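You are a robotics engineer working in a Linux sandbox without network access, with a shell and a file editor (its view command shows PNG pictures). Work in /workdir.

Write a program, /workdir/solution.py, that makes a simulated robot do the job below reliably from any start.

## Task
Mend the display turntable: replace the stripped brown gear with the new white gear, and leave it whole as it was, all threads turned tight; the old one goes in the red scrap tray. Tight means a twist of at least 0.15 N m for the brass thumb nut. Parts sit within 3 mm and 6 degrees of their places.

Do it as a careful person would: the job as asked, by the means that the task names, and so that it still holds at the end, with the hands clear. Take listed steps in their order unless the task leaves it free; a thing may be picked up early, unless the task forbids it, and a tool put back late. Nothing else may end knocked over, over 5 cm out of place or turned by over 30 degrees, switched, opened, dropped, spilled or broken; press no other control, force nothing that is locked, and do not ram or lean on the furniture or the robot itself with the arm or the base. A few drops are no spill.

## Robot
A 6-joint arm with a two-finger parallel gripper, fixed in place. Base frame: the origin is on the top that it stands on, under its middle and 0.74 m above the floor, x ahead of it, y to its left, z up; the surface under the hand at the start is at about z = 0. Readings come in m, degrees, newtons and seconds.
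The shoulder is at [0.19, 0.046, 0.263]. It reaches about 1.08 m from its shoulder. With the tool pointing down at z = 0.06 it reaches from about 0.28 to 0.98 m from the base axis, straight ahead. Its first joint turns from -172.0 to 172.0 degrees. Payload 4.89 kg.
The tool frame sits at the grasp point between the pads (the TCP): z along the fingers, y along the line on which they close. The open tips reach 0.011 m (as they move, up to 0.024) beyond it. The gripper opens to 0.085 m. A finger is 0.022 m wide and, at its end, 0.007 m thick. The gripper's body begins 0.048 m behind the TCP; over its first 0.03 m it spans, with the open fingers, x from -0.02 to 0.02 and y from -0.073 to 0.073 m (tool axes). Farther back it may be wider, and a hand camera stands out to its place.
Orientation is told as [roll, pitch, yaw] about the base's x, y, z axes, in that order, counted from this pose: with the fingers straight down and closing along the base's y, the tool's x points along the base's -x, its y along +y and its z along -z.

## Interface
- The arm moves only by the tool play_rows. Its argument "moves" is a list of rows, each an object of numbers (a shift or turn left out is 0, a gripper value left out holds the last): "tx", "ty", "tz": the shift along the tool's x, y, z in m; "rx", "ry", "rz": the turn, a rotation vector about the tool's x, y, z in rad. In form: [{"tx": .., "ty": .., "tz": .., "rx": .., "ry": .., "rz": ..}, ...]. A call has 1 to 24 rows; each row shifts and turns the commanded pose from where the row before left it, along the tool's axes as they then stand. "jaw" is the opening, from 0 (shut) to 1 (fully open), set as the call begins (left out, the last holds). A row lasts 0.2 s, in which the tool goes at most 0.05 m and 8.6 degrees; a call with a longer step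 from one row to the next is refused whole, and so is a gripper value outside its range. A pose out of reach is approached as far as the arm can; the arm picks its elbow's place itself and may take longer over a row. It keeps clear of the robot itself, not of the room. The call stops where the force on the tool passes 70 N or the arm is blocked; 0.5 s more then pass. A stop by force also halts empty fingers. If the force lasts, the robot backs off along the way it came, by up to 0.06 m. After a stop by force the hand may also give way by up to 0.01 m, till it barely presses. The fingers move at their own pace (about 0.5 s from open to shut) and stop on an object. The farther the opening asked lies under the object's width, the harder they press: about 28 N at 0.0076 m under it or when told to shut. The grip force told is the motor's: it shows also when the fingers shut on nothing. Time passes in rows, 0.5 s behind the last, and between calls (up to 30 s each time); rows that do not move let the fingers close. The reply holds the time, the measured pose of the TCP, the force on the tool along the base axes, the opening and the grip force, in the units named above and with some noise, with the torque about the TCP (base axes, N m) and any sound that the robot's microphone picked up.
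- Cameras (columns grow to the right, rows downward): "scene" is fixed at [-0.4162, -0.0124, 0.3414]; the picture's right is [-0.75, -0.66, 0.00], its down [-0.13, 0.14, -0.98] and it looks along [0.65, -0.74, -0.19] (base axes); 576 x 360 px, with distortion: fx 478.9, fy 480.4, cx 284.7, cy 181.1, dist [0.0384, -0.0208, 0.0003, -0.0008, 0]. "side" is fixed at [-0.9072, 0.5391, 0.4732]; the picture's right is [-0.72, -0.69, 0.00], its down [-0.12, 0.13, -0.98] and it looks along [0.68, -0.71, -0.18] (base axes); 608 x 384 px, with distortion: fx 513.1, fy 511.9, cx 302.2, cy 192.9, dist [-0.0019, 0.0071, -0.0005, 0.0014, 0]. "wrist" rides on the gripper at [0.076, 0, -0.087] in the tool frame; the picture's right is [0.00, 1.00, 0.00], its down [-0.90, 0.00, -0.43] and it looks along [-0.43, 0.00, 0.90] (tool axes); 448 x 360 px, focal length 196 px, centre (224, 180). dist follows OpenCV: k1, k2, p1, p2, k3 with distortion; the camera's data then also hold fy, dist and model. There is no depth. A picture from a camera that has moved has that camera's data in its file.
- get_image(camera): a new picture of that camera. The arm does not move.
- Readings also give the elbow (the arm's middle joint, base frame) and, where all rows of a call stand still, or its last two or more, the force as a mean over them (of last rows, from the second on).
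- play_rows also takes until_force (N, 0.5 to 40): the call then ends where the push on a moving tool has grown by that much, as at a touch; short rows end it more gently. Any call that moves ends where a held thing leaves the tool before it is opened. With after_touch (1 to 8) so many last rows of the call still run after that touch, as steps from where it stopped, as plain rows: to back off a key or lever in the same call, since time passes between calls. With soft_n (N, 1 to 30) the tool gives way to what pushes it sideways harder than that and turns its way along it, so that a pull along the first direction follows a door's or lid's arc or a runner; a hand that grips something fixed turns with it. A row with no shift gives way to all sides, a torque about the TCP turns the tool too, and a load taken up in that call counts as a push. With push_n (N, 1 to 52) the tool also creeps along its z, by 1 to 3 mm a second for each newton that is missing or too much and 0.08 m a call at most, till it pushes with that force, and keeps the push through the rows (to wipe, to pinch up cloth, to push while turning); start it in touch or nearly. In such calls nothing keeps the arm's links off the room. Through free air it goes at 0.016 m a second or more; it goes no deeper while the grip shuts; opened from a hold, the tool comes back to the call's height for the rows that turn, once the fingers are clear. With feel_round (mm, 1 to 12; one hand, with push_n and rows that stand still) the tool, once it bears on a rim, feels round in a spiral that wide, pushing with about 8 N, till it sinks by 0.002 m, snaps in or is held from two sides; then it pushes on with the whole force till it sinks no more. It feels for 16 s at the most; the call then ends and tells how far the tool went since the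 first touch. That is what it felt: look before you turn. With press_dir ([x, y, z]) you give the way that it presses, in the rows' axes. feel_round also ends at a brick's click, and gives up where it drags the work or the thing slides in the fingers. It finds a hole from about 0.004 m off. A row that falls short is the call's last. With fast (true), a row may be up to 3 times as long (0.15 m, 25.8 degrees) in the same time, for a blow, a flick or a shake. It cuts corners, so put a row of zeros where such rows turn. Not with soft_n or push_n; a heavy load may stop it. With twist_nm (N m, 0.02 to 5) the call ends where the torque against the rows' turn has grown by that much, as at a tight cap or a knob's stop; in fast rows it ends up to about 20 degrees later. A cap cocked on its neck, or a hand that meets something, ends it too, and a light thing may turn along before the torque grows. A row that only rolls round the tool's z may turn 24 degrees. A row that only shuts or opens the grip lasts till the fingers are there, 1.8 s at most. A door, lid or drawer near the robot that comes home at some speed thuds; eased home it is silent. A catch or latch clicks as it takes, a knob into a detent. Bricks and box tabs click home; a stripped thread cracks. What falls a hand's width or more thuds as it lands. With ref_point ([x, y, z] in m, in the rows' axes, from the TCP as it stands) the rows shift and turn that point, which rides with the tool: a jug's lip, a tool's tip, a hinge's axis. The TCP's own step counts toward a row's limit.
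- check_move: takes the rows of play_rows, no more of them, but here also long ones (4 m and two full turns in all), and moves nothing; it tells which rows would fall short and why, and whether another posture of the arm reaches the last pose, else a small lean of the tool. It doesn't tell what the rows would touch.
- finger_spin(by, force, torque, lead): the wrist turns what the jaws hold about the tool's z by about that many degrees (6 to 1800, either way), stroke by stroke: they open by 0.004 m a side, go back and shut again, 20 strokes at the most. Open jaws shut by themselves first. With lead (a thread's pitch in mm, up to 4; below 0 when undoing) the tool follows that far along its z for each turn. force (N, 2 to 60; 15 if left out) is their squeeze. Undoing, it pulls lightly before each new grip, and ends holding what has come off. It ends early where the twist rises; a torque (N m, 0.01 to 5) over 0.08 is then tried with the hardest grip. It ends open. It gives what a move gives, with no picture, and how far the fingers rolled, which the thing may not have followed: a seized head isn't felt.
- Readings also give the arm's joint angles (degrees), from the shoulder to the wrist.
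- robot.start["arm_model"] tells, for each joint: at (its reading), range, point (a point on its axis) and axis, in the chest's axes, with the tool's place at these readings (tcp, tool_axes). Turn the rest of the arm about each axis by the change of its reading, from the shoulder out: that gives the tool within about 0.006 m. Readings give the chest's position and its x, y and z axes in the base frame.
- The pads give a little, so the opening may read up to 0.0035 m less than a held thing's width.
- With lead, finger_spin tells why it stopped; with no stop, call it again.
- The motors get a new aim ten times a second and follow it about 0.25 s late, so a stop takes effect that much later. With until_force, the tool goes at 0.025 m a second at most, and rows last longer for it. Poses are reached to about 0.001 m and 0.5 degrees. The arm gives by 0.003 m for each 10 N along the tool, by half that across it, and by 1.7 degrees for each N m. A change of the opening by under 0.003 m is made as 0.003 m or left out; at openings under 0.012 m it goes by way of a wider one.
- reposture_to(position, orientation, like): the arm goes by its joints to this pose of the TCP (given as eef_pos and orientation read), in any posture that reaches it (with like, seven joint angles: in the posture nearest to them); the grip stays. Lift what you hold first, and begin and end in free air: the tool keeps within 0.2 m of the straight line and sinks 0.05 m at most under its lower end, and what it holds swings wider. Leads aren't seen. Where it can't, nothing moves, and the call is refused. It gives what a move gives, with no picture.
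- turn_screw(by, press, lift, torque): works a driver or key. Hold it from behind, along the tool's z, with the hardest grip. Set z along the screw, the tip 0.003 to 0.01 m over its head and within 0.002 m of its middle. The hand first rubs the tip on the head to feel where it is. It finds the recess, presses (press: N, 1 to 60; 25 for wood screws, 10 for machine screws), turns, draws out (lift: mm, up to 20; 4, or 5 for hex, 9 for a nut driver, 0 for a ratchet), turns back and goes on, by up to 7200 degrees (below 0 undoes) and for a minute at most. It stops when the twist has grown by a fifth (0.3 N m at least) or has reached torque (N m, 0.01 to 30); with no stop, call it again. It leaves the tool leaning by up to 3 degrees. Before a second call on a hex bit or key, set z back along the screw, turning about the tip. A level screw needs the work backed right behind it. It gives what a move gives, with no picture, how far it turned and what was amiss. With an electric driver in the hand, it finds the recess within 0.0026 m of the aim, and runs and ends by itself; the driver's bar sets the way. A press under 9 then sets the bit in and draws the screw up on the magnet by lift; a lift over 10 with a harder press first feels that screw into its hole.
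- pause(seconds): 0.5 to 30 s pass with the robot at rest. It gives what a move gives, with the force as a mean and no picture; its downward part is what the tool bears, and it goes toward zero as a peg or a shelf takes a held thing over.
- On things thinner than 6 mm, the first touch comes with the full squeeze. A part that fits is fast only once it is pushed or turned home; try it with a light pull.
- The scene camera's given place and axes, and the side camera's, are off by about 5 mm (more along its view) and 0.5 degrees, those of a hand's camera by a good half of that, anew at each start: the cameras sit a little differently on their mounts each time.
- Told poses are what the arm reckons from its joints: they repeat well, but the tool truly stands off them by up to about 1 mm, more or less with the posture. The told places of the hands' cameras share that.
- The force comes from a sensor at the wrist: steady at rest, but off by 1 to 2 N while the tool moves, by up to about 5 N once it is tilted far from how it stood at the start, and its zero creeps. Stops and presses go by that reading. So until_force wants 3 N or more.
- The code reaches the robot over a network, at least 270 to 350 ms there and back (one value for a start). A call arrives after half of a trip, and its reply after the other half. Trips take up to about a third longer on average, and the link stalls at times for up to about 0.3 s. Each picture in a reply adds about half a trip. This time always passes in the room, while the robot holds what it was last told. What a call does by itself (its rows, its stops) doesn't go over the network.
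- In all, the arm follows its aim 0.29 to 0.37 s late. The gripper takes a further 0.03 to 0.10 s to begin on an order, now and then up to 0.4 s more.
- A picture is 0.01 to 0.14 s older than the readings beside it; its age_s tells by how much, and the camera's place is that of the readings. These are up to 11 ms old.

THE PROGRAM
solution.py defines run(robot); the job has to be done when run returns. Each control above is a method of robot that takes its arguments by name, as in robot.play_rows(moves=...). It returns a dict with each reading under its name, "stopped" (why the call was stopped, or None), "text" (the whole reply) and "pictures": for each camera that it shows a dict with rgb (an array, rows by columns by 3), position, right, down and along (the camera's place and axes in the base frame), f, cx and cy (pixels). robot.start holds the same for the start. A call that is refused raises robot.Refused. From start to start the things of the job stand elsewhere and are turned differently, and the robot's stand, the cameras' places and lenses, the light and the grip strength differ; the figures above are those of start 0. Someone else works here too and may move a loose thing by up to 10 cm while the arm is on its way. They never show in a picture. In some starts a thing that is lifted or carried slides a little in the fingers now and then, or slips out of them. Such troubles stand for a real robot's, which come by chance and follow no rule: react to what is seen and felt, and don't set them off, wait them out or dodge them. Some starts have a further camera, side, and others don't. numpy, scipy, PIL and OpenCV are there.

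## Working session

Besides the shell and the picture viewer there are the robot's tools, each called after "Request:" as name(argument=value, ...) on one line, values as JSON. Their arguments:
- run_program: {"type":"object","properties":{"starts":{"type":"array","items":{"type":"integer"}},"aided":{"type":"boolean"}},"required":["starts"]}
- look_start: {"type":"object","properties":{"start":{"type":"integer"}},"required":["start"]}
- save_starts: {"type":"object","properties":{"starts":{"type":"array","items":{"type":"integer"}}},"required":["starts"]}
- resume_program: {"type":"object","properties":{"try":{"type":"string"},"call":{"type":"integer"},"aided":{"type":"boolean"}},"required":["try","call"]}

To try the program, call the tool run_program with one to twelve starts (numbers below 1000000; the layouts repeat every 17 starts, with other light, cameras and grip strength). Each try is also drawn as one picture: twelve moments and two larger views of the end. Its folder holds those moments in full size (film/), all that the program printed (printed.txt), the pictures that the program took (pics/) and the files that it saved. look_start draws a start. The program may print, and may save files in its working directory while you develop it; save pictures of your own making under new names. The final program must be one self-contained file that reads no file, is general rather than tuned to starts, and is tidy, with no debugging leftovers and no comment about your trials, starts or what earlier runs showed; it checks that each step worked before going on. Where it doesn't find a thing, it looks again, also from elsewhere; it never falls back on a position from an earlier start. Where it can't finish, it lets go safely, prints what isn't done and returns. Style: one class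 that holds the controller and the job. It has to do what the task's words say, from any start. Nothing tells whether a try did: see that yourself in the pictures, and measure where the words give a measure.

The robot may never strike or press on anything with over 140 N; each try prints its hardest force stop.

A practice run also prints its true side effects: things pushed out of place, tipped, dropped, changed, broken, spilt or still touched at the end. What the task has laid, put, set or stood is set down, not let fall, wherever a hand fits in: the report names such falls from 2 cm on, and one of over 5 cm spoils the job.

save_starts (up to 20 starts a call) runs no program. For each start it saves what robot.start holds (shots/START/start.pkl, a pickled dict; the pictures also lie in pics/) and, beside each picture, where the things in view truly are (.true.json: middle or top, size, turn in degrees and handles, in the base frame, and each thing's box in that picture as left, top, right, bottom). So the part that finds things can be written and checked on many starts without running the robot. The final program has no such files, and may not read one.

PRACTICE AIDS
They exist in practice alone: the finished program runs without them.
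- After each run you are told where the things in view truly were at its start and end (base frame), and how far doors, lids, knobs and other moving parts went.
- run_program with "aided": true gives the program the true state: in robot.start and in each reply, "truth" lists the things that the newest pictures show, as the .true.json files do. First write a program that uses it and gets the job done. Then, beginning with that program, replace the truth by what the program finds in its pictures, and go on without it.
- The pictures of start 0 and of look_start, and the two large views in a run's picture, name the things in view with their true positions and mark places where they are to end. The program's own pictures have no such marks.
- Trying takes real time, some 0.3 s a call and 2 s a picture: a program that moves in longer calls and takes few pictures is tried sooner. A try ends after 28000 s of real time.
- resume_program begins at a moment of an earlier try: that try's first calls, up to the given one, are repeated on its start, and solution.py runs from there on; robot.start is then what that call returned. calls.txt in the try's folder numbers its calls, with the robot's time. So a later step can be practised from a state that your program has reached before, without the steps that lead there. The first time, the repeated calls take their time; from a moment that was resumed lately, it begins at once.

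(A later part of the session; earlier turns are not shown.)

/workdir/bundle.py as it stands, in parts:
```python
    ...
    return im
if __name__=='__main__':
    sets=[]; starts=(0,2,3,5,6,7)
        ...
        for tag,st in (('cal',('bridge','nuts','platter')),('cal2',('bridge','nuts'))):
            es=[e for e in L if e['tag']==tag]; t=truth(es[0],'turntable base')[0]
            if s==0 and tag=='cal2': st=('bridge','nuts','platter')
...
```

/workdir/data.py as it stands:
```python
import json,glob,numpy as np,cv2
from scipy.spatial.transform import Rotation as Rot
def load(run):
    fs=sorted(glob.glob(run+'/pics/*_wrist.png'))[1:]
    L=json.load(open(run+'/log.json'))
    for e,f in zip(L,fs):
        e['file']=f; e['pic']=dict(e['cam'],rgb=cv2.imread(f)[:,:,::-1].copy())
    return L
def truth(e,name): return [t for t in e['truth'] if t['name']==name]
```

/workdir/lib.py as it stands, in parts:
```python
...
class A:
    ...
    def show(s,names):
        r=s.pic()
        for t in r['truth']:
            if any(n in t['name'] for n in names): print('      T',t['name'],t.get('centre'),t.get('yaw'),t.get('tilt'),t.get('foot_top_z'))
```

View /workdir/tmp/m.png

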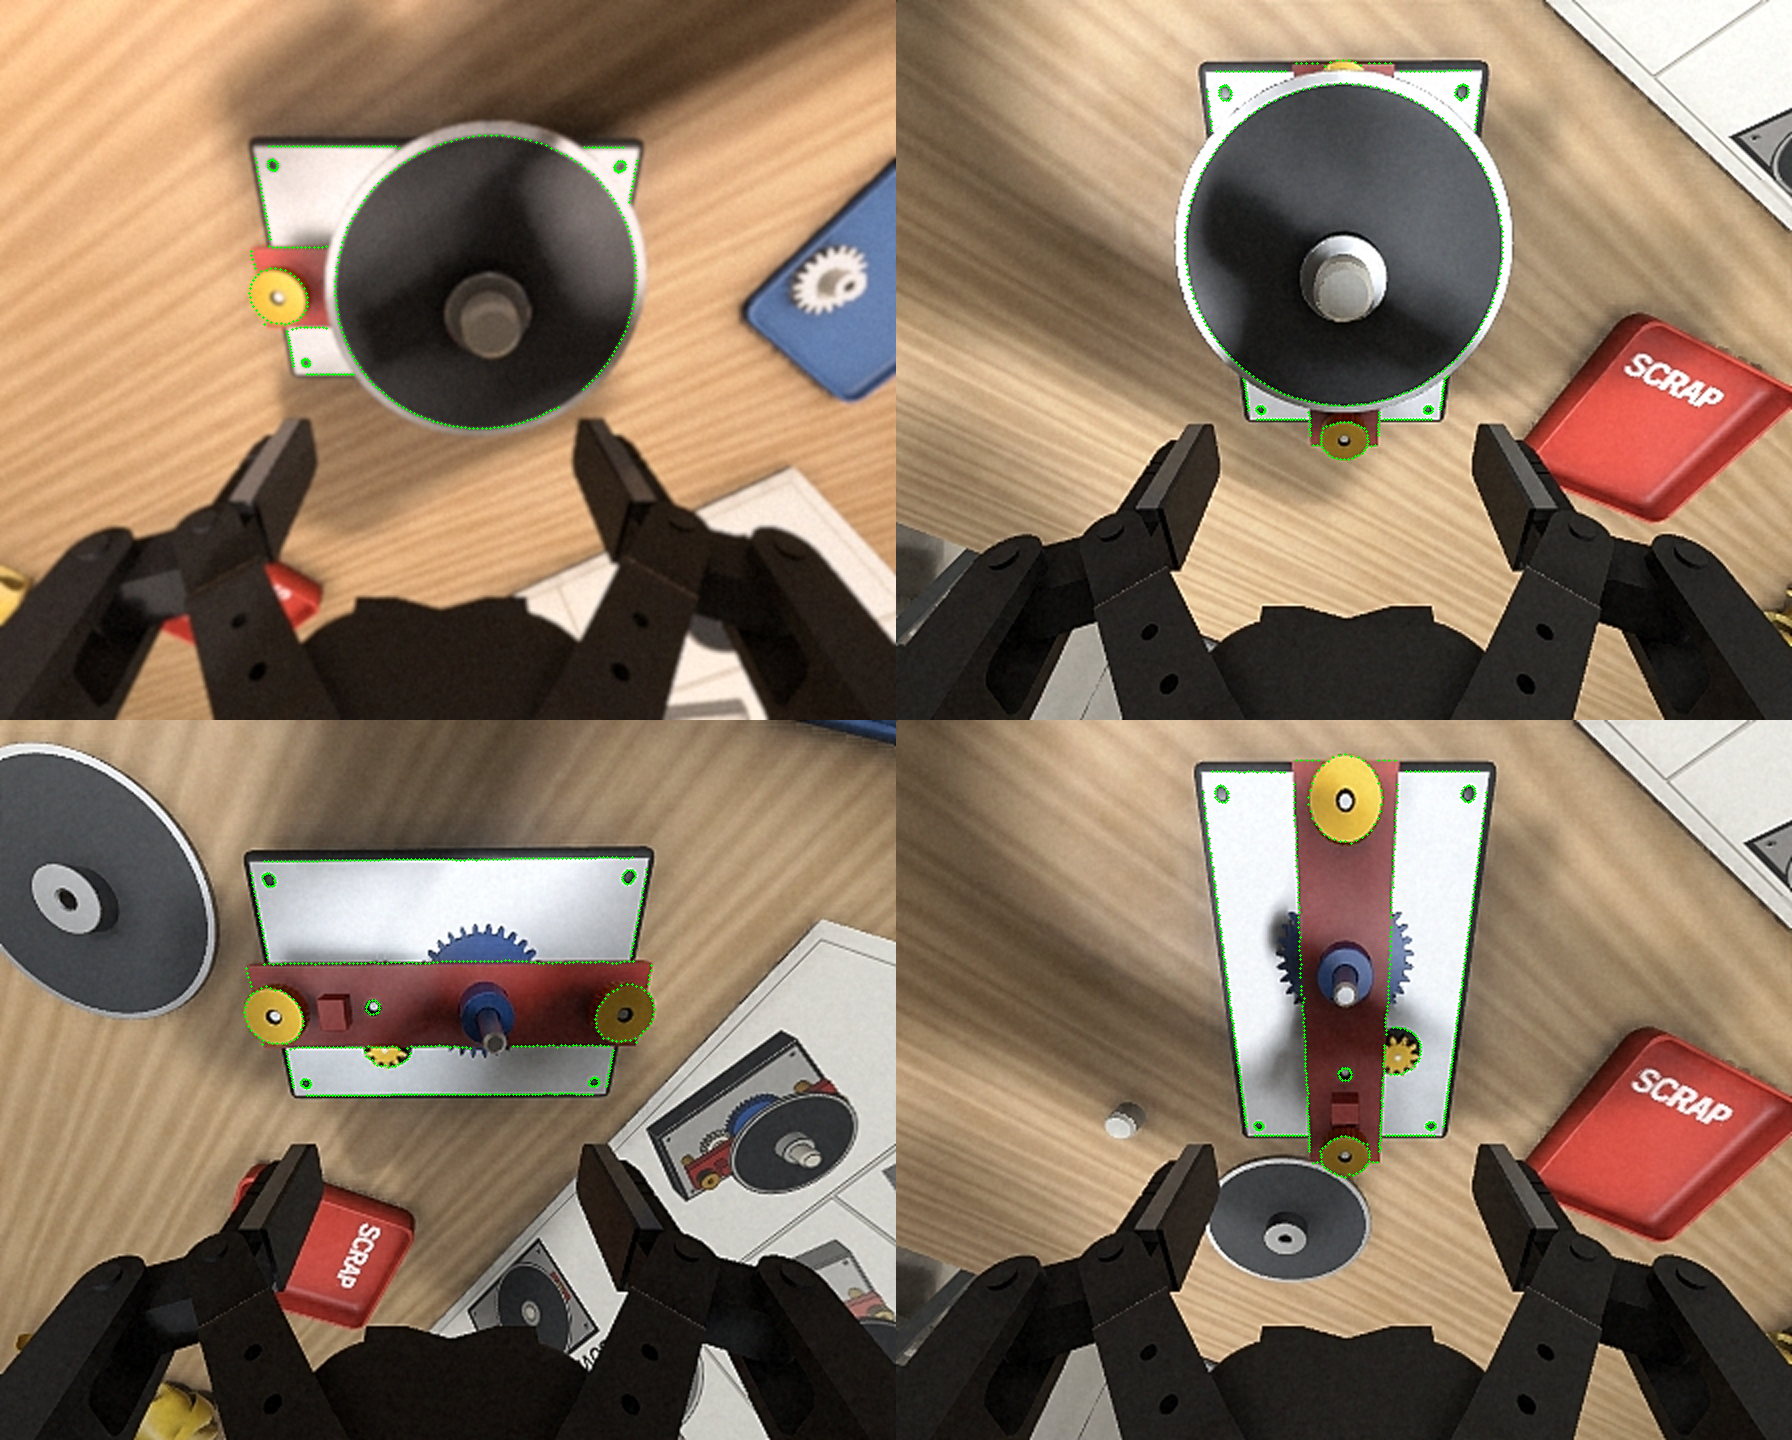

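```bash
cd /workdir
cat > zoom.py <<'E'
from data import *
rows=[]
for s in (0,2,3,5,6,7):
    L=load('runs/013_start%d'%s); row=[]
    for tag,k in (('hover white spindle cap',-1),('pre white spindle cap',-1),('up white spindle cap',-1),('low white spindle cap',-1),('hover new white gear',0),('pre new white gear',0),('up new white gear',0),('hover new white gear',-1)):
        e=[e for e in L if e['tag']==tag][k]; c=(224,185 if 'hover' in tag else 212)
        row.append(cv2.resize(e['pic']['rgb'][c[1]-36:c[1]+36,c[0]-36:c[0]+36],None,fx=3,fy=3,interpolation=cv2.INTER_CUBIC))
    rows.append(np.hstack(row))
cv2.imwrite('tmp/m.png',np.vstack(rows)[:,:,::-1])
E
python3 zoom.py
```

```text
(no output)
```

View /workdir/tmp/m.png

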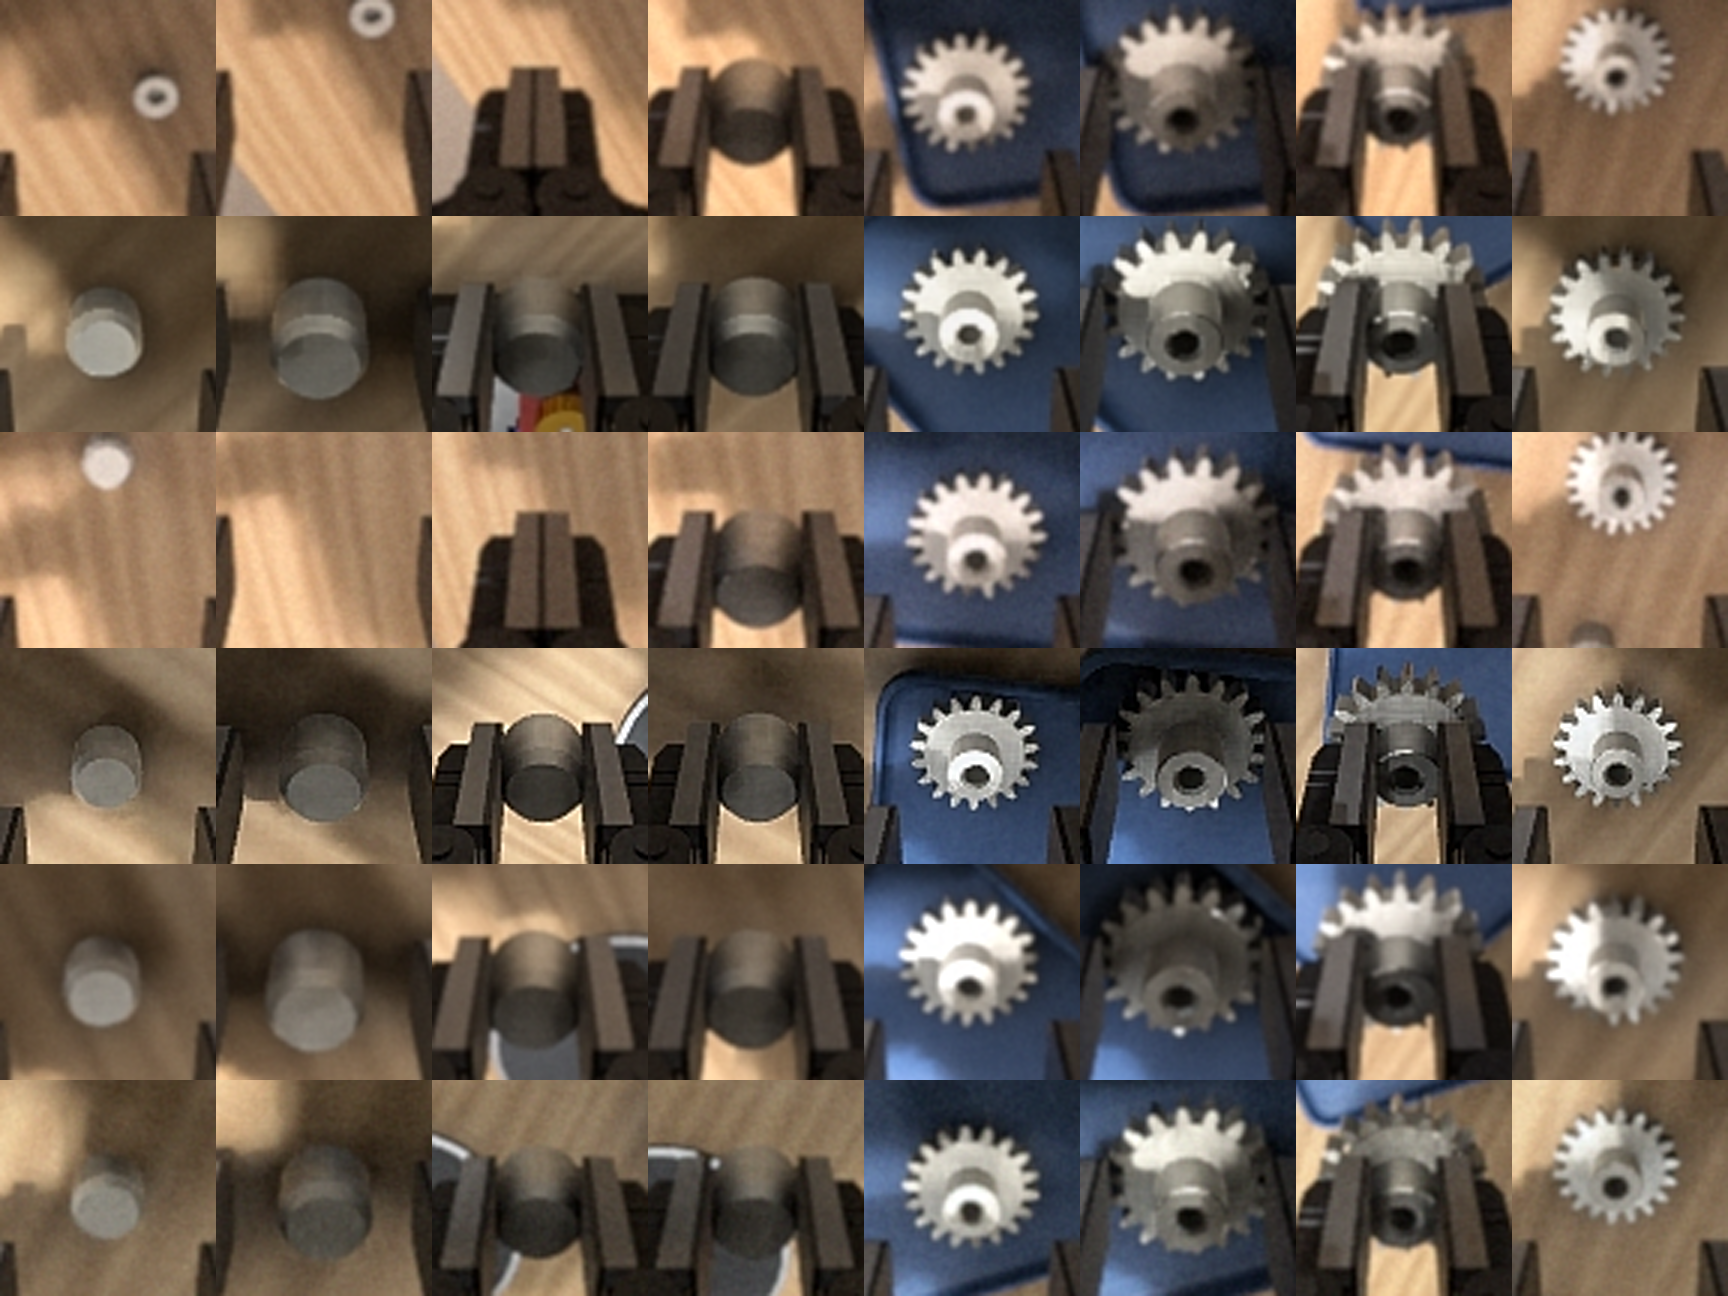

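```bash
cd /workdir; sed -n '/^def run/,$p' runs/011_start4/solution.py; grep -v '^      T' runs/011_start4/printed.txt | cut -c1-170 | sed -n '1,12p;48,75p'; sed -n '/^def run/,$p' runs/010_start4/solution.py | sed -n '1,40p'; python3 -c "
import pickle
st=pickle.load(open('shots/3/start.pkl','rb')); print(st.keys()); print(st['arm_model']); print(st['chest position'])"
```

```text
def run(robot):
    a=A(robot)
    c=np.array([0.658,0.208,0]); Y=-1.5
    W=lambda x,y,z: c+Rz(Y)@[x,y,z]
    a.go(W(0.01,0,0.07),step=0.001,until_force=6); a.show(['bridge'])
    a.jaw(0.05); a.go(W(0.01,0,0.15)); a.show(['bridge'])
    for (px,py),x,half in (((0.6558,0.0985),0.074,30),((0.605,0.0995),-0.074,60)):
        a.go([px,py,0.15],tool(Y),jaw=0.04/0.085); a.pic()
        a.go([px,py,0.06]); a.pic()
        a.go([px,py,0.0275],step=0.02); a.jaw(0)
        a.go([px,py,0.15]); a.pic()
        a.go(W(x,0,0.15),tool(Y+half)); a.go(W(x,0,0.11)); a.pic()
        a.go(W(x,0,0.085),step=0.002,until_force=4); a.show(['nut'])
        z=a.m[2]-0.0005; z0=z
        for i in range(45):
            z-=0.001*half/180
            r=a.go(W(x,0,z),tool(Y-half),k=0,jaw=0,pre=3,twist_nm=0.1,ang=8,quiet=i>1 and i%8>0)
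            if r['stopped']: print(i,r['text'].split('\n')[1:7],r['stopped'][:90]); 
            if r['stopped'] and i*half/180>5: break
            a.go(W(x,0,z),tool(Y+half),jaw=0.034/0.085,pre=3,quiet=True)
        y=a.last['orientation'][2]
        for j in range(12):
            y-=1.0
            r=a.go(W(x,0,z),tool(y),k=0,quiet=False)
            if r['moment'][2]>0.3: break
        a.jaw(0.036); a.show(['nut','base'])
        a.go(W(x,0,0.15))
772.8 0.6678 0.2079 0.0765 | 0.0 0.0 -1.7 F 0.0 -0.4 0.9 Mz -0.01 op 0.0382 stopped in row 5: the force on the tool changed by as much as was aske
783.6 0.6556 0.0983 0.0279 | 0.0 0.0 -1.2 F 0.8 -0.4 0.8 Mz 0.0 op 0.0248 
792.6 0.7321 0.2063 0.0929 | -0.1 -0.1 28.6 F 1.3 -0.5 0.8 Mz 0.0 op 0.0248 stopped in row 11: the force on the tool changed by as much as was ask
796.3 0.7321 0.2065 0.0927 | 0.0 -0.1 -31.5 F 0.5 0.0 0.8 Mz 0.03 op 0.0248 
803.1 0.7324 0.2063 0.0926 | 0.1 0.1 -31.6 F 1.0 -0.9 1.3 Mz 0.03 op 0.0248 
850.3 0.7324 0.2063 0.0914 | 0.1 0.1 -31.7 F 0.6 -0.7 1.3 Mz 0.01 op 0.0248 
905.0 0.7327 0.2059 0.09 | 0.1 0.0 -31.7 F 0.6 -0.6 1.3 Mz 0.01 op 0.0248 
960.1 0.7326 0.206 0.0889 | 0.1 0.2 -31.4 F 1.5 -0.3 0.7 Mz 0.01 op 0.0248 
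1014.7 0.7326 0.2061 0.0875 | 0.0 -0.1 -31.4 F 0.7 -0.6 0.5 Mz 0.0 op 0.0248 
36 ['eef_pos: [0.7328, 0.2061, 0.0875]', 'orientation: [-0.1, 0.0, 22.9]', 'wrist_force: [2.1, -0.1, 1.5]', 'moment: [0.06, 0.08, -0.12]', 'opening: 0.0248', 'grasp_force
1042.1 0.7326 0.2061 0.0875 | -0.1 -0.2 22.2 F 5.2 0.2 2.4 Mz 0.1 op 0.0248 
1043.3 0.7324 0.206 0.0875 | -0.1 -0.4 21.3 F 5.3 0.2 2.5 Mz 0.08 op 0.0248 
def run(robot):
    a=A(robot)
    c=np.array([0.658,0.208,0]); Y=-1.5
    W=lambda x,y,z: c+Rz(Y)@[x,y,z]
    a.go([0.40,0.331,0.15],tool(Y)); a.pic()
    a.go([0.35,0.331,0.15],tool(Y),jaw=0.04/0.085); a.pic()
    a.go([0.40,0.331,0.07],tool(Y)); a.pic()
    a.go([0.35,0.331,0.07],tool(Y)); a.pic()
    a.go([0.35,0.331,0.039],step=0.01); a.pic()
    a.jaw(0); a.pic()
    a.go([0.35,0.331,0.15]); a.show(['white gear'])
    a.go(W(0.0345,0,0.15)); a.show(['white gear'])
    a.go(W(0.0345,0,0.10)); a.pic()
    a.go(W(0.0345,0,0.06),step=0.002,until_force=4); a.show(['white gear','large'])
    for d in (3,6,9,12):
        a.go(a.p+[0,0,0.001],tool(Y+d))
        a.go(W(0.0345,0,0.06),step=0.002,until_force=4); a.show(['white gear','large'])
        if a.m[2]<0.065: break
    a.jaw(0.03); a.go(W(0.0345,0,0.15)); a.show(['white gear','large'])
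    a.go(W(0.07,0,0.14),tool(Y)); a.pic()
    # bridge
    a.go([0.5123,-0.008,0.15],tool(Y),jaw=0.06/0.085); a.pic()
    a.go([0.5123,-0.008,0.024],step=0.03); a.jaw(0)
    a.go([0.5123,-0.008,0.16]); a.show(['bridge'])
    a.go(W(0.01,0,0.16)); a.go(W(0.01,0,0.14)); a.show(['bridge'])
    a.go(W(0.01,0,0.11),step=0.005,until_force=4)
    a.go(W(0.01,0,0.07),step=0.002,until_force=4); a.show(['bridge'])
dict_keys(['stopped', 'text', 't', 'eef_pos', 'orientation', 'wrist_force', 'moment', 'opening', 'grasp_force', 'joint angles', 'elbow', 'chest position', 'chest axes', 'pictures', 'arm_model'])
{'at': [-92.59, -2.92, 0.0, 105.15, 102.3, 89.99, -92.46], 'range': [[-170.0, 170.0], [-95.0, 112.0], [0.0, 0.0], [2.0, 164.0], [-66.0, 273.0], [-170.0, 170.0], [-175.0, 175.0]], 'point': [[0.06, 0.0, 0.0], [0.1979, -0.0062, 0.0], [0.1979, -0.0062, 0.0], [0.068, 0.0213, 0.4245], [0.0507, -0.3614, 0.3415], [0.1776, -0.3671, 0.3415], [0.1731, -0.4672, 0.2416]], 'axis': [[0.0, 0.0, 1.0], [0.999, -0.0451, 0.0], [0.0, 0.0, 0.0], [0.999, -0.0451, 0.0], [-0.999, 0.0451, 0.0], [0.0451, 0.999, -0.0013], [0.0001, -0.0013, -1.0]], 'slides': [False, False, False, False, False, False, False], 'tcp': [0.1731, -0.4673, 0.0996], 'tool_axes': [[-1.0, 0.0022, -0.0001], [0.0022, 1.0, -0.0013], [0.0001, -0.0013, -1.0]]}
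[-0.0, 0.0, 0.263]
```

```bash
cd /workdir; cat > core.py <<'E'
"""Mends the display turntable: the stripped brown gear is swapped for the new white one.

Lengths are in metres, angles in degrees. A pose is (x, y, z, yaw) of a part's bottom centre.
"""
from collections import namedtuple

import cv2
import numpy as np
from scipy.ndimage import map_coordinates
from scipy.optimize import least_squares
from scipy.spatial.transform import Rotation

# An upright disc (radius r) or slab (half sides hx, hy) from z0 to z1. Its outline shows as a step
# in the colour cue, which is higher inside for sign 1. Without a cue it only hides other outlines.
Solid = namedtuple("Solid", "x y z0 z1 r hx hy cue sign teeth", defaults=(0, 0, 0, None, 1, 0))
# blob: the solid by which it is spotted. seat: x and z on the turntable. grip: x and z of the TCP
# on the part. width: the opening when it is held. size: the radius that it takes up on the table.
Part = namedtuple("Part", "solids blob seat grip width size", defaults=(None, None, 0, 0))

SPINDLE, PIN, STUD = -0.016, 0.0345, 0.0738
BASE = [Solid(0, 0, 0.0285, 0.0285, hx=0.0916, hy=0.0607, cue="light"),
        Solid(0.0348, 0.0284, 0.0285, 0.0285, 0.0141, cue="light", sign=-1),
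        *[Solid(x, y, 0.0295, 0.0295, 0.0027, cue="light", sign=-1)
          for x in (-0.0836, 0.0836) for y in (-0.0528, 0.0528)],
        *[Solid(x, 0, 0.0285, 0.072, 0.005) for x in (-STUD, STUD)],
        Solid(SPINDLE, 0, 0.029, 0.037, 0.034), Solid(SPINDLE, 0, 0.037, 0.078, 0.011),
        Solid(SPINDLE, 0, 0.078, 0.107, 0.004), Solid(PIN, 0, 0.029, 0.037, 0.02)]
NUT = Part([Solid(0, 0, 0.014, 0.014, 0.0123, cue="brass"),
            Solid(0, 0, 0.014, 0.014, 0.0033, cue="brass", sign=-1), Solid(0, 0, 0, 0.014, 0.0123)],
           Solid(0, 0, 0.01, 0.01, 0.0125, cue="brass"), None, (0, 0.028), 0.0248, 0.013)
GEAR = Part([Solid(0, 0, 0.008, 0.008, 0.0175, cue="white", teeth=18),
             Solid(0, 0, 0.021, 0.021, 0.003, cue="light", sign=-1), Solid(0, 0, 0.008, 0.021, 0.006)],
            Solid(0, 0, 0.01, 0.01, 0.0175, cue="white"), (PIN, 0.029), (0, 0.0345), 0.0155, 0.02)
PARTS = {
    "cap": Part([Solid(0, 0, 0.017, 0.017, 0.008, cue="pale")],
                Solid(0, 0, 0.014, 0.014, 0.009, cue="white"), (SPINDLE, 0.097), (0, 0.0255), 0.0193, 0.01),
    "platter": Part([Solid(0, 0, 0.006, 0.006, 0.0617, cue="light", sign=-1),
                     Solid(0, 0, 0.018, 0.018, 0.0157, cue="light"), Solid(0, 0, 0, 0.005, 0.0645)],
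                    Solid(0, 0, 0.006, 0.006, 0.0617, cue="dark"), (SPINDLE, 0.078), (0, 0.032), 0.031, 0.065),
    "near nut": NUT._replace(seat=(-STUD, 0.059)),
    "far nut": NUT._replace(seat=(STUD, 0.059)),
    "bridge": Part([Solid(0, 0, 0.004, 0.008, hx=0.0882, hy=0.019, cue="red"),
                    *[Solid(x, 0, 0.008, 0.008, r, cue="red", sign=-1)
                      for x, r in ((-STUD, 0.0036), (SPINDLE, 0.0118), (PIN, 0.0031), (STUD, 0.0036))],
                    Solid(0.05, 0, 0.008, 0.02, hx=0.006, hy=0.006)],
                   Solid(0, 0, 0.007, 0.007, hx=0.088, hy=0.019, cue="red"), (0, 0.051), (0.01, 0.024), 0.0382, 0.09),
    "brown gear": GEAR._replace(solids=[Solid(0, 0, 0, 0.008, 0.02), Solid(0, 0, 0.008, 0.021, 0.0075)]),
    "white gear": GEAR,
    "scrap tray": Part([Solid(0, 0, 0.022, 0.022, hx=0.064, hy=0.064, cue="red")],
                       Solid(0, 0, 0.015, 0.015, hx=0.062, hy=0.062, cue="red"), size=0.09),
}
DOWN = np.diag([-1.0, 1.0, -1.0])         # the tool's axes at yaw 0
WOOD = np.array([1.18, 1.0, 0.77])        # the table's hue in white light
MOUNT_SPREAD = np.array([0.0015, 0.0015, 0.006, 0.006, 0.006, 0.006, 0.3])


def spin(yaw):
    return Rotation.from_euler("z", yaw, degrees=True).as_matrix()


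def place(pose, points):
    """Points given in a part's frame, in the robot's base frame."""
    return np.asarray(points, float) @ spin(pose[3]).T + pose[:3]


def wrap(angle, period=360.0):
    return (angle + period / 2) % period - period / 2


def inside(solid, xy):
    """How far points lie inside a solid's footprint (negative outside)."""
    d = np.abs(xy - [solid.x, solid.y]) - [solid.hx, solid.hy]
    return solid.r - np.linalg.norm(np.maximum(d, 0), axis=-1) - np.minimum(d.max(-1), 0)


def outline(solid):
    """Points round a solid's footprint, and the outward normal at each."""
    if solid.r:
        turns = np.linspace(0, 2 * np.pi, max(16, int(solid.r * 3000)), endpoint=False)
        normals = np.c_[np.cos(turns), np.sin(turns)]
        return solid.r * normals + [solid.x, solid.y], normals
    half, points, normals = np.array([solid.hx, solid.hy]), [], []
    for normal in np.array([(1.0, 0), (-1, 0), (0, 1), (0, -1)]):
        along = np.abs(normal[::-1]) * half
        shares = np.linspace(-0.88, 0.88, int(along.sum() * 1000))
        points.append(normal * half + shares[:, None] * along)
        normals.append(np.tile(normal, (len(shares), 1)))
    return np.vstack(points) + [solid.x, solid.y], np.vstack(normals)


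class Mender:
    """The controller and the job."""

    def __init__(self, robot):
        self.robot = robot
        self.mount = np.zeros(7)   # the hand camera's shift and turn on its mount, and its glare in pixels
        self.gain = None           # white balance
        self.base = None           # the turntable's pose
        self.held = None
        self.fitted = ["brown gear", "bridge", "near nut", "far nut", "platter", "cap"]
        self.loose = {}            # where each loose thing was last seen
        self.read(robot.start)
        self.aim, self.aim_axes = self.pos, self.axes

    def read(self, reply):
        self.reply = reply
        self.pos = np.array(reply["eef_pos"])
        self.axes = Rotation.from_euler("xyz", reply["orientation"], degrees=True).as_matrix() @ DOWN
        self.opening = reply["opening"]

    # ---- seeing ----

    def look(self):
        return self.develop(self.robot.get_image(camera="wrist")["pictures"]["wrist"])

    def develop(self, picture):
        """A view: the picture's colour cues, its camera, and the pixels that the hand leaves free."""
        rgb = picture["rgb"].astype(np.float32)
        if self.gain is None:
            hue = rgb / (rgb[..., 1:2] + 1)
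            wood = (np.abs(hue - WOOD) < (0.2, 0.1, 0.1)).all(-1) & (hue[..., 0] > 1.1) & (rgb[..., 1] > 90)
            wood &= rgb[..., 0] < 245
            self.gain = WOOD / np.median(hue[wood], axis=0) if wood.sum() > 2000 else np.ones(3)
        r, g, b = cv2.split(cv2.GaussianBlur(rgb * self.gain.astype(np.float32), (0, 0), 0.6))
        light = (r + g + b) / 3
        white = np.minimum((b - 0.62 * r) / 0.38, (r - 0.45 * b) / 0.55)
        view = dict(picture, light=light, white=white, pale=(light + white) / 2, red=r - 2 * g + b,
                    brass=1.6 * g - 0.5 * r - 1.3 * b,
                    wood=((r > 1.09 * g) & (r < 1.4 * g) & (b > 0.55 * g) & (b < 0.86 * g) & (g > 25)),
                    blue=(b > 1.2 * g) & (b > 1.45 * r), free=np.ones(light.shape, np.uint8))
        tool = np.append(self.pos, 0)
        inner, tip = self.opening / 2, 0.025 - 1.8 * self.opening ** 2
        for side in (-1, 1):
            pad = [(x, side * y, z) for x in (-0.011, 0.011) for y in (inner, inner + 0.008) for z in (tip, tip - 0.038)]
            joint = [(x, side * y, tip - z) for x in (-0.016, 0.016) for y in (inner + 0.002, inner + 0.024)
                     for z in (0.032, 0.05)]
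            body = [(x, side * y, -0.055) for x in (-0.02, 0.02) for y in (0.004, 0.075)]
            for corners in (pad, pad[1::2] + joint, joint + body):
                self.blank(view, np.array(corners) @ self.axes.T + tool[:3])
        view["free"][297:] = 0
        return view

    def blank(self, view, corners):
        hull = cv2.convexHull(self.project(view, corners).round().astype(np.int32))
        cv2.fillConvexPoly(view["free"], hull, 0)
        cv2.polylines(view["free"], [hull], True, 0, 3)

    def camera(self, view):
        axes = np.array([view["right"], view["down"], view["along"]]).T
        return view["position"] + axes @ self.mount[:3], axes @ Rotation.from_rotvec(self.mount[3:6]).as_matrix()

    def project(self, view, points):
        eye, axes = self.camera(view)
        q = (points - eye) @ axes
        return view["f"] * q[..., :2] / np.maximum(q[..., 2:], 1e-3) + (view["cx"] - 0.5, view["cy"] - 0.5)

    @staticmethod
    def sample(image, pixels):
        return map_coordinates(image.astype(np.float32), [pixels[..., 1], pixels[..., 0]], order=1)

    def edges(self, view, solids, pose, reach):
        """Seeks the solids' visible outlines within reach pixels of where the pose puts them.

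        Gives a row per outline point: the point, its pixel as found, the edge's normal, a weight
        (0 where no edge shows) and the side to which glare shifts it.
        """
        eye = (self.camera(view)[0] - pose[:3]) @ spin(pose[3])
        offsets = np.arange(-reach - 1, reach + 1.1, 0.25)
        rows = [np.zeros((0, 9))]
        for solid in (s for s in solids if s.cue):
            xy, normals = outline(solid)
            z = np.where(((eye[:2] - xy) * normals).sum(1) > 0, solid.z0, solid.z1)
            points = np.c_[xy, z]
            pixels = self.project(view, place(pose, points))
            seen = self.sample(view["free"], pixels) > 0.99
            for other in solids:
                if other is not solid and other.z1 > max(other.z0, solid.z0 + 0.001):
                    rise = (np.linspace(other.z0, other.z1, 6)[:, None] - z) / (eye[2] - z)
                    seen &= ~((rise > 0) & (inside(other, xy + rise[..., None] * (eye[:2] - xy)) > -0.002)).any(0)
            if not seen.any():
                continue
            points, normals, pixels = points[seen], normals[seen], pixels[seen]
            ahead = points + np.c_[-normals[:, 1], normals[:, 0], np.zeros(len(points))] * 1e-4
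            along = self.project(view, place(pose, ahead)) - pixels
            scale = np.linalg.norm(along, axis=1)[:, None]
            across = along[:, ::-1] * (-1, 1) / scale
            # A toothed rim is averaged over one tooth, which leaves a ramp about its pitch circle.
            span = 2e4 * np.pi * solid.r / solid.teeth if solid.teeth else 1 / scale
            lines = np.array([(pixels + share * span * along)[:, None] + offsets[:, None] * across[:, None]
                              for share in np.linspace(-0.4, 0.4, 5)])
            profile = solid.sign * self.sample(view[solid.cue], lines).mean(0)
            step = (profile[:, :-6] - profile[:, 6:]) / (self.sample(view["light"], lines[2]).mean(1)[:, None] + 20)
            at, each = offsets[3:-3], np.arange(len(points))
            peaks = (step[:, 1:-1] >= step[:, :-2]) & (step[:, 1:-1] >= step[:, 2:])
            best = 1 + (peaks * step[:, 1:-1] * np.exp(-0.5 * (at[1:-1] / reach) ** 2)).argmax(1)
            before, top, after = (step[each, best + i] for i in (-1, 0, 1))
            shift = at[best] + 0.125 * np.clip((before - after) / np.minimum(before - 2 * top + after, -1e-6), -1, 1)
            weight = np.minimum(top / 0.3, 1) * (top > 0.06) * peaks[each, best - 1]
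            glare = np.full(len(points), solid.sign * (solid.cue == "light"))
            rows.append(np.c_[points, pixels + shift[:, None] * across, across, weight, glare])
        return np.vstack(rows)

    def fit(self, solids, pose, views, free=(0, 1, 3), reaches=(6, 3, 1.5, 1.5), calibrate=False):
        """Fits the free parts of a pose, and if asked the camera's mount, to the outlines in the views.

        Gives the pose and the share of the outlines that was found in place.
        """
        pose, free = np.array(pose, float), list(free)
        start, spread = pose[free], np.array([0.02, 0.02, 0.02, 20])[free]

        def misses(found):
            return np.concatenate([((self.project(view, place(pose, e[:, :3])) - e[:, 3:5]) * e[:, 5:7]).sum(1)
                                   + self.mount[6] * e[:, 8] for view, e in zip(views, found)])

        def cost(x, found, weights):
            pose[free] = start + x[:len(free)] * spread
            if calibrate:
                self.mount = x[len(free):] * MOUNT_SPREAD
            return np.append(misses(found) * weights, 0.3 * x)

        x = np.append(np.zeros(len(free)), self.mount / MOUNT_SPREAD if calibrate else [])
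        for reach in reaches:
            found = [self.edges(view, solids, pose, reach) for view in views]
            weights = np.concatenate([e[:, 7] for e in found])
            if np.count_nonzero(weights) < 8:
                return pose, 0.0
            x = least_squares(cost, x, loss="cauchy", f_scale=0.2 * reach, max_nfev=12, args=(found, weights)).x
            cost(x, found, weights)
        return pose, float(np.mean((weights > 0) & (np.abs(misses(found)) < 0.8)))

    def assembly(self, names=None):
        """The solids of the turntable with the parts that are on it."""
        solids = list(BASE)
        for name in self.fitted if names is None else names:
            x, z = PARTS[name].seat
            shown = name != "white gear" and name != "cap"
            solids += [s._replace(x=s.x + x, z0=s.z0 + z, z1=s.z1 + z, cue=s.cue if shown else None)
                       for s in PARTS[name].solids]
        return solids
E
cat > tv.py <<'E'
from data import *
import core, importlib
from core import *
class Fake:
    def __init__(s,e): s.start=dict(eef_pos=e['p'],orientation=e['o'],opening=e['w'])
def mk(m,e):
    m.read(dict(eef_pos=e['p'],orientation=e['o'],opening=e['w'])); return m.develop(e['pic'])
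def tpose(e,name,k=0):
    t=truth(e,name)[k]; return np.array([*t['centre'][:2],t['foot_top_z'][0],t['yaw']],float)
def overlay(m,v,solids,pose,sc=2,reach=1.5):
    im=v['rgb'].copy(); im[v['free']==0,2]=120
    im=cv2.resize(im,None,fx=sc,fy=sc,interpolation=cv2.INTER_CUBIC)
    if solids:
      for e in m.edges(v,solids,pose,reach):
        u=e[3:5] if e[7]>0 else m.project(v,place(pose,e[:3]))
        cv2.circle(im,tuple(((u+0.5)*sc-0.5).round().astype(int).tolist()),1,(0,255,0) if e[7]>0 else (255,0,255),-1)
    return im
def sheet(ims,cols,out='tmp/m.png'):
    ims=list(ims)
    while len(ims)%cols: ims.append(ims[0]*0)
    cv2.imwrite(out,np.vstack([np.hstack(ims[i:i+cols]) for i in range(0,len(ims),cols)])[:,:,::-1])
np.set_printoptions(precision=2,suppress=True,linewidth=200)
U=np.array([1000,1000,1000,1])
def calibrated(s):
    L=load('runs/013_start%d'%s); m=Mender(Fake(L[0])); p=tpose(L[2],'turntable base'); vs=[]
    for e in L[:6]:
        vs.append(mk(m,e)); p,q=m.fit(m.assembly(),p,vs,calibrate=True)
    p,q=m.fit(m.assembly(),p,vs[2:],calibrate=True,reaches=(1.5,1.5))
    m.base=p
    return m,L,q
if __name__=='__main__':
    import time
    ims=[]
    for s in (0,2,3,5,6,7):
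        t=time.time(); m,L,q=calibrated(s); p=m.base
        print(s,'q',round(q,2),m.mount*[1000,1000,1000,57.3,57.3,57.3,1],(p-tpose(L[2],'turntable base'))*U,round(time.time()-t,1))
        for i,e in enumerate(L[:25]):
            if i in (0,1,2,3,4,5,7,8,15,16,22,23,24) and (s or i<22):
                on=m.fitted[:6 if i<10 else 5 if i<18 else 4]; v=mk(m,e); p1,q=m.fit(m.assembly(on),p,[v])
                print('   ',e['tag'][:12],(p1-p)*U,round(q,2))
                if s==5 and i in (0,8,16,23): ims.append(overlay(m,v,m.assembly(on),p1))
    sheet(ims,2)
E
python3 tv.py
```

```text
0 q 0.94 [ 0.82  0.92 -8.07 -0.02  0.14 -0.35  0.37] [-0.72  0.05  0.    0.02] 2.6
    survey [-0.22 -0.56  0.    0.03] 0.92
    survey [-0.14 -0.29  0.   -0.04] 0.83
    cal [-0.03 -0.08  0.    0.06] 0.95
    cal [-0.05  0.02  0.    0.05] 0.91
    cal [ 0.05 -0.05  0.   -0.03] 0.95
    cal [ 0.01  0.06  0.   -0.06] 0.95
    hover white  [ 0.21  0.26  0.   -0.17] 0.91
    pre white sp [ 0.41  0.08  0.   -0.04] 0.9
    hover turnta [ 0.48 -0.18  0.    0.07] 0.95
    pre turntabl [ 0.35  0.17  0.   -0.03] 0.95
2 q 0.95 [-0.04  1.65  3.58  0.2   0.16 -0.04  0.24] [-0.72  0.96  0.   -0.02] 3.2
    survey [-0.21 -0.27  0.   -0.01] 0.97
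    survey [-0.05 -0.07  0.    0.02] 0.98
    cal [ 0.06 -0.07  0.   -0.  ] 0.98
    cal [ 0.05  0.05  0.   -0.  ] 0.95
    cal [-0.19  0.03  0.    0.03] 0.95
    cal [ 0.07 -0.07  0.   -0.03] 0.93
    hover white  [-0.18  0.06  0.    0.12] 0.93
    pre white sp [-0.2   0.41  0.    0.1 ] 0.89
    hover turnta [-0.04  0.14  0.    0.06] 0.96
    pre turntabl [-0.05  0.26  0.    0.03] 0.93
    cal2 [ 0.16  0.02  0.   -0.03] 0.95
    cal2 [-0.06 -0.07  0.    0.01] 0.94
    cal2 [ 0.01  0.28  0.   -0.08] 0.88
3 q 0.95 [-0.28 -1.46  3.37 -0.06 -0.13 -0.09  0.29] [1.71 0.55 0.   0.06] 2.8
    survey [ 0.31 -0.27  0.    0.01] 0.95
    survey [ 0.56 -0.01  0.    0.06] 0.86
    cal [ 0.02  0.13  0.   -0.02] 0.96
    cal [-0.01  0.09  0.    0.05] 0.92
    cal [-0.1  -0.18  0.   -0.02] 0.94
    cal [ 0.08  0.    0.   -0.03] 0.95
    hover white  [-0.14  0.24  0.   -0.04] 0.95
    pre white sp [ 0.09  0.19  0.   -0.03] 0.88
    hover turnta [-0.33  0.68  0.    0.21] 0.97
    pre turntabl [-0.45  0.58  0.    0.18] 0.95
    cal2 [-0.15  0.57  0.    0.2 ] 0.35
    cal2 [-0.15  0.23  0.    0.21] 0.34
    find new whi [-0.79  1.58  0.   -0.04] 0.82
5 q 0.97 [-0.6  -1.5  -8.66 -0.19  0.01 -0.17  0.08] [ 0.4  -0.53  0.    0.45] 3.0
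    survey [-0.1  -0.02  0.   -0.05] 0.93
    survey [-0.55  0.07  0.    0.01] 0.88
    cal [0.   0.01 0.   0.04] 0.99
    cal [0.03 0.06 0.   0.03] 0.96
    cal [-0.06 -0.04  0.    0.  ] 0.98
    cal [ 0.07 -0.02  0.   -0.05] 0.96
    hover white  [ 0.19 -0.2   0.    0.02] 0.97
    pre white sp [ 0.37 -0.14  0.    0.05] 0.96
    hover turnta [ 0.07 -0.08  0.    0.08] 0.99
    pre turntabl [0.02 0.09 0.   0.01] 0.97
    cal2 [-0.   -0.02  0.    0.07] 0.97
    cal2 [-0.32  0.15  0.    0.02] 0.98
    cal2 [0.08 0.19 0.   0.03] 0.96
6 q 0.93 [ 0.93  0.56  3.08 -0.02  0.08 -0.01  0.36] [ 0.73 -0.63  0.   -0.47] 2.7
    survey [ 0.08 -0.44  0.    0.05] 0.95
    survey [ 0.21 -0.07  0.   -0.03] 0.92
    cal [-0.05 -0.12  0.    0.05] 0.96
    cal [-0.   -0.04  0.    0.  ] 0.94
    cal [ 0.05  0.12  0.   -0.01] 0.9
    cal [-0.03 -0.    0.   -0.02] 0.94
    hover white  [-0.12  0.18  0.   -0.01] 0.88
    pre white sp [ 0.13  0.13  0.   -0.03] 0.91
    hover turnta [-0.19  0.27  0.    0.16] 0.86
    pre turntabl [-0.09  0.47  0.    0.05] 0.91
    cal2 [-0.05  0.24  0.    0.15] 0.95
    cal2 [-0.32  0.16  0.    0.18] 0.88
    cal2 [-0.25  0.52  0.    0.13] 0.94
7 q 0.93 [ 0.62 -0.9   0.7   0.04 -0.17  0.5   0.33] [-0.6  -0.6   0.   -0.21] 2.7
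    survey [-0.04 -0.17  0.    0.02] 0.89
    survey [ 0.63 -0.02  0.   -0.04] 0.95
    cal [ 0.03 -0.05  0.    0.05] 0.94
    cal [ 0.11 -0.06  0.    0.03] 0.95
    cal [-0.06  0.22  0.    0.01] 0.91
    cal [-0.07 -0.17  0.   -0.04] 0.94
    hover white  [-0.35  0.07  0.    0.03] 0.91
    pre white sp [-0.29 -0.07  0.   -0.01] 0.86
    hover turnta [-0.05  0.11  0.    0.01] 0.93
    pre turntabl [-0.24  0.3   0.   -0.12] 0.9
    cal2 [ 0.11  0.11  0.   -0.02] 0.91
    cal2 [-0.03  0.03  0.   -0.08] 0.83
    cal2 [-0.08  0.1   0.   -0.05] 0.89
```

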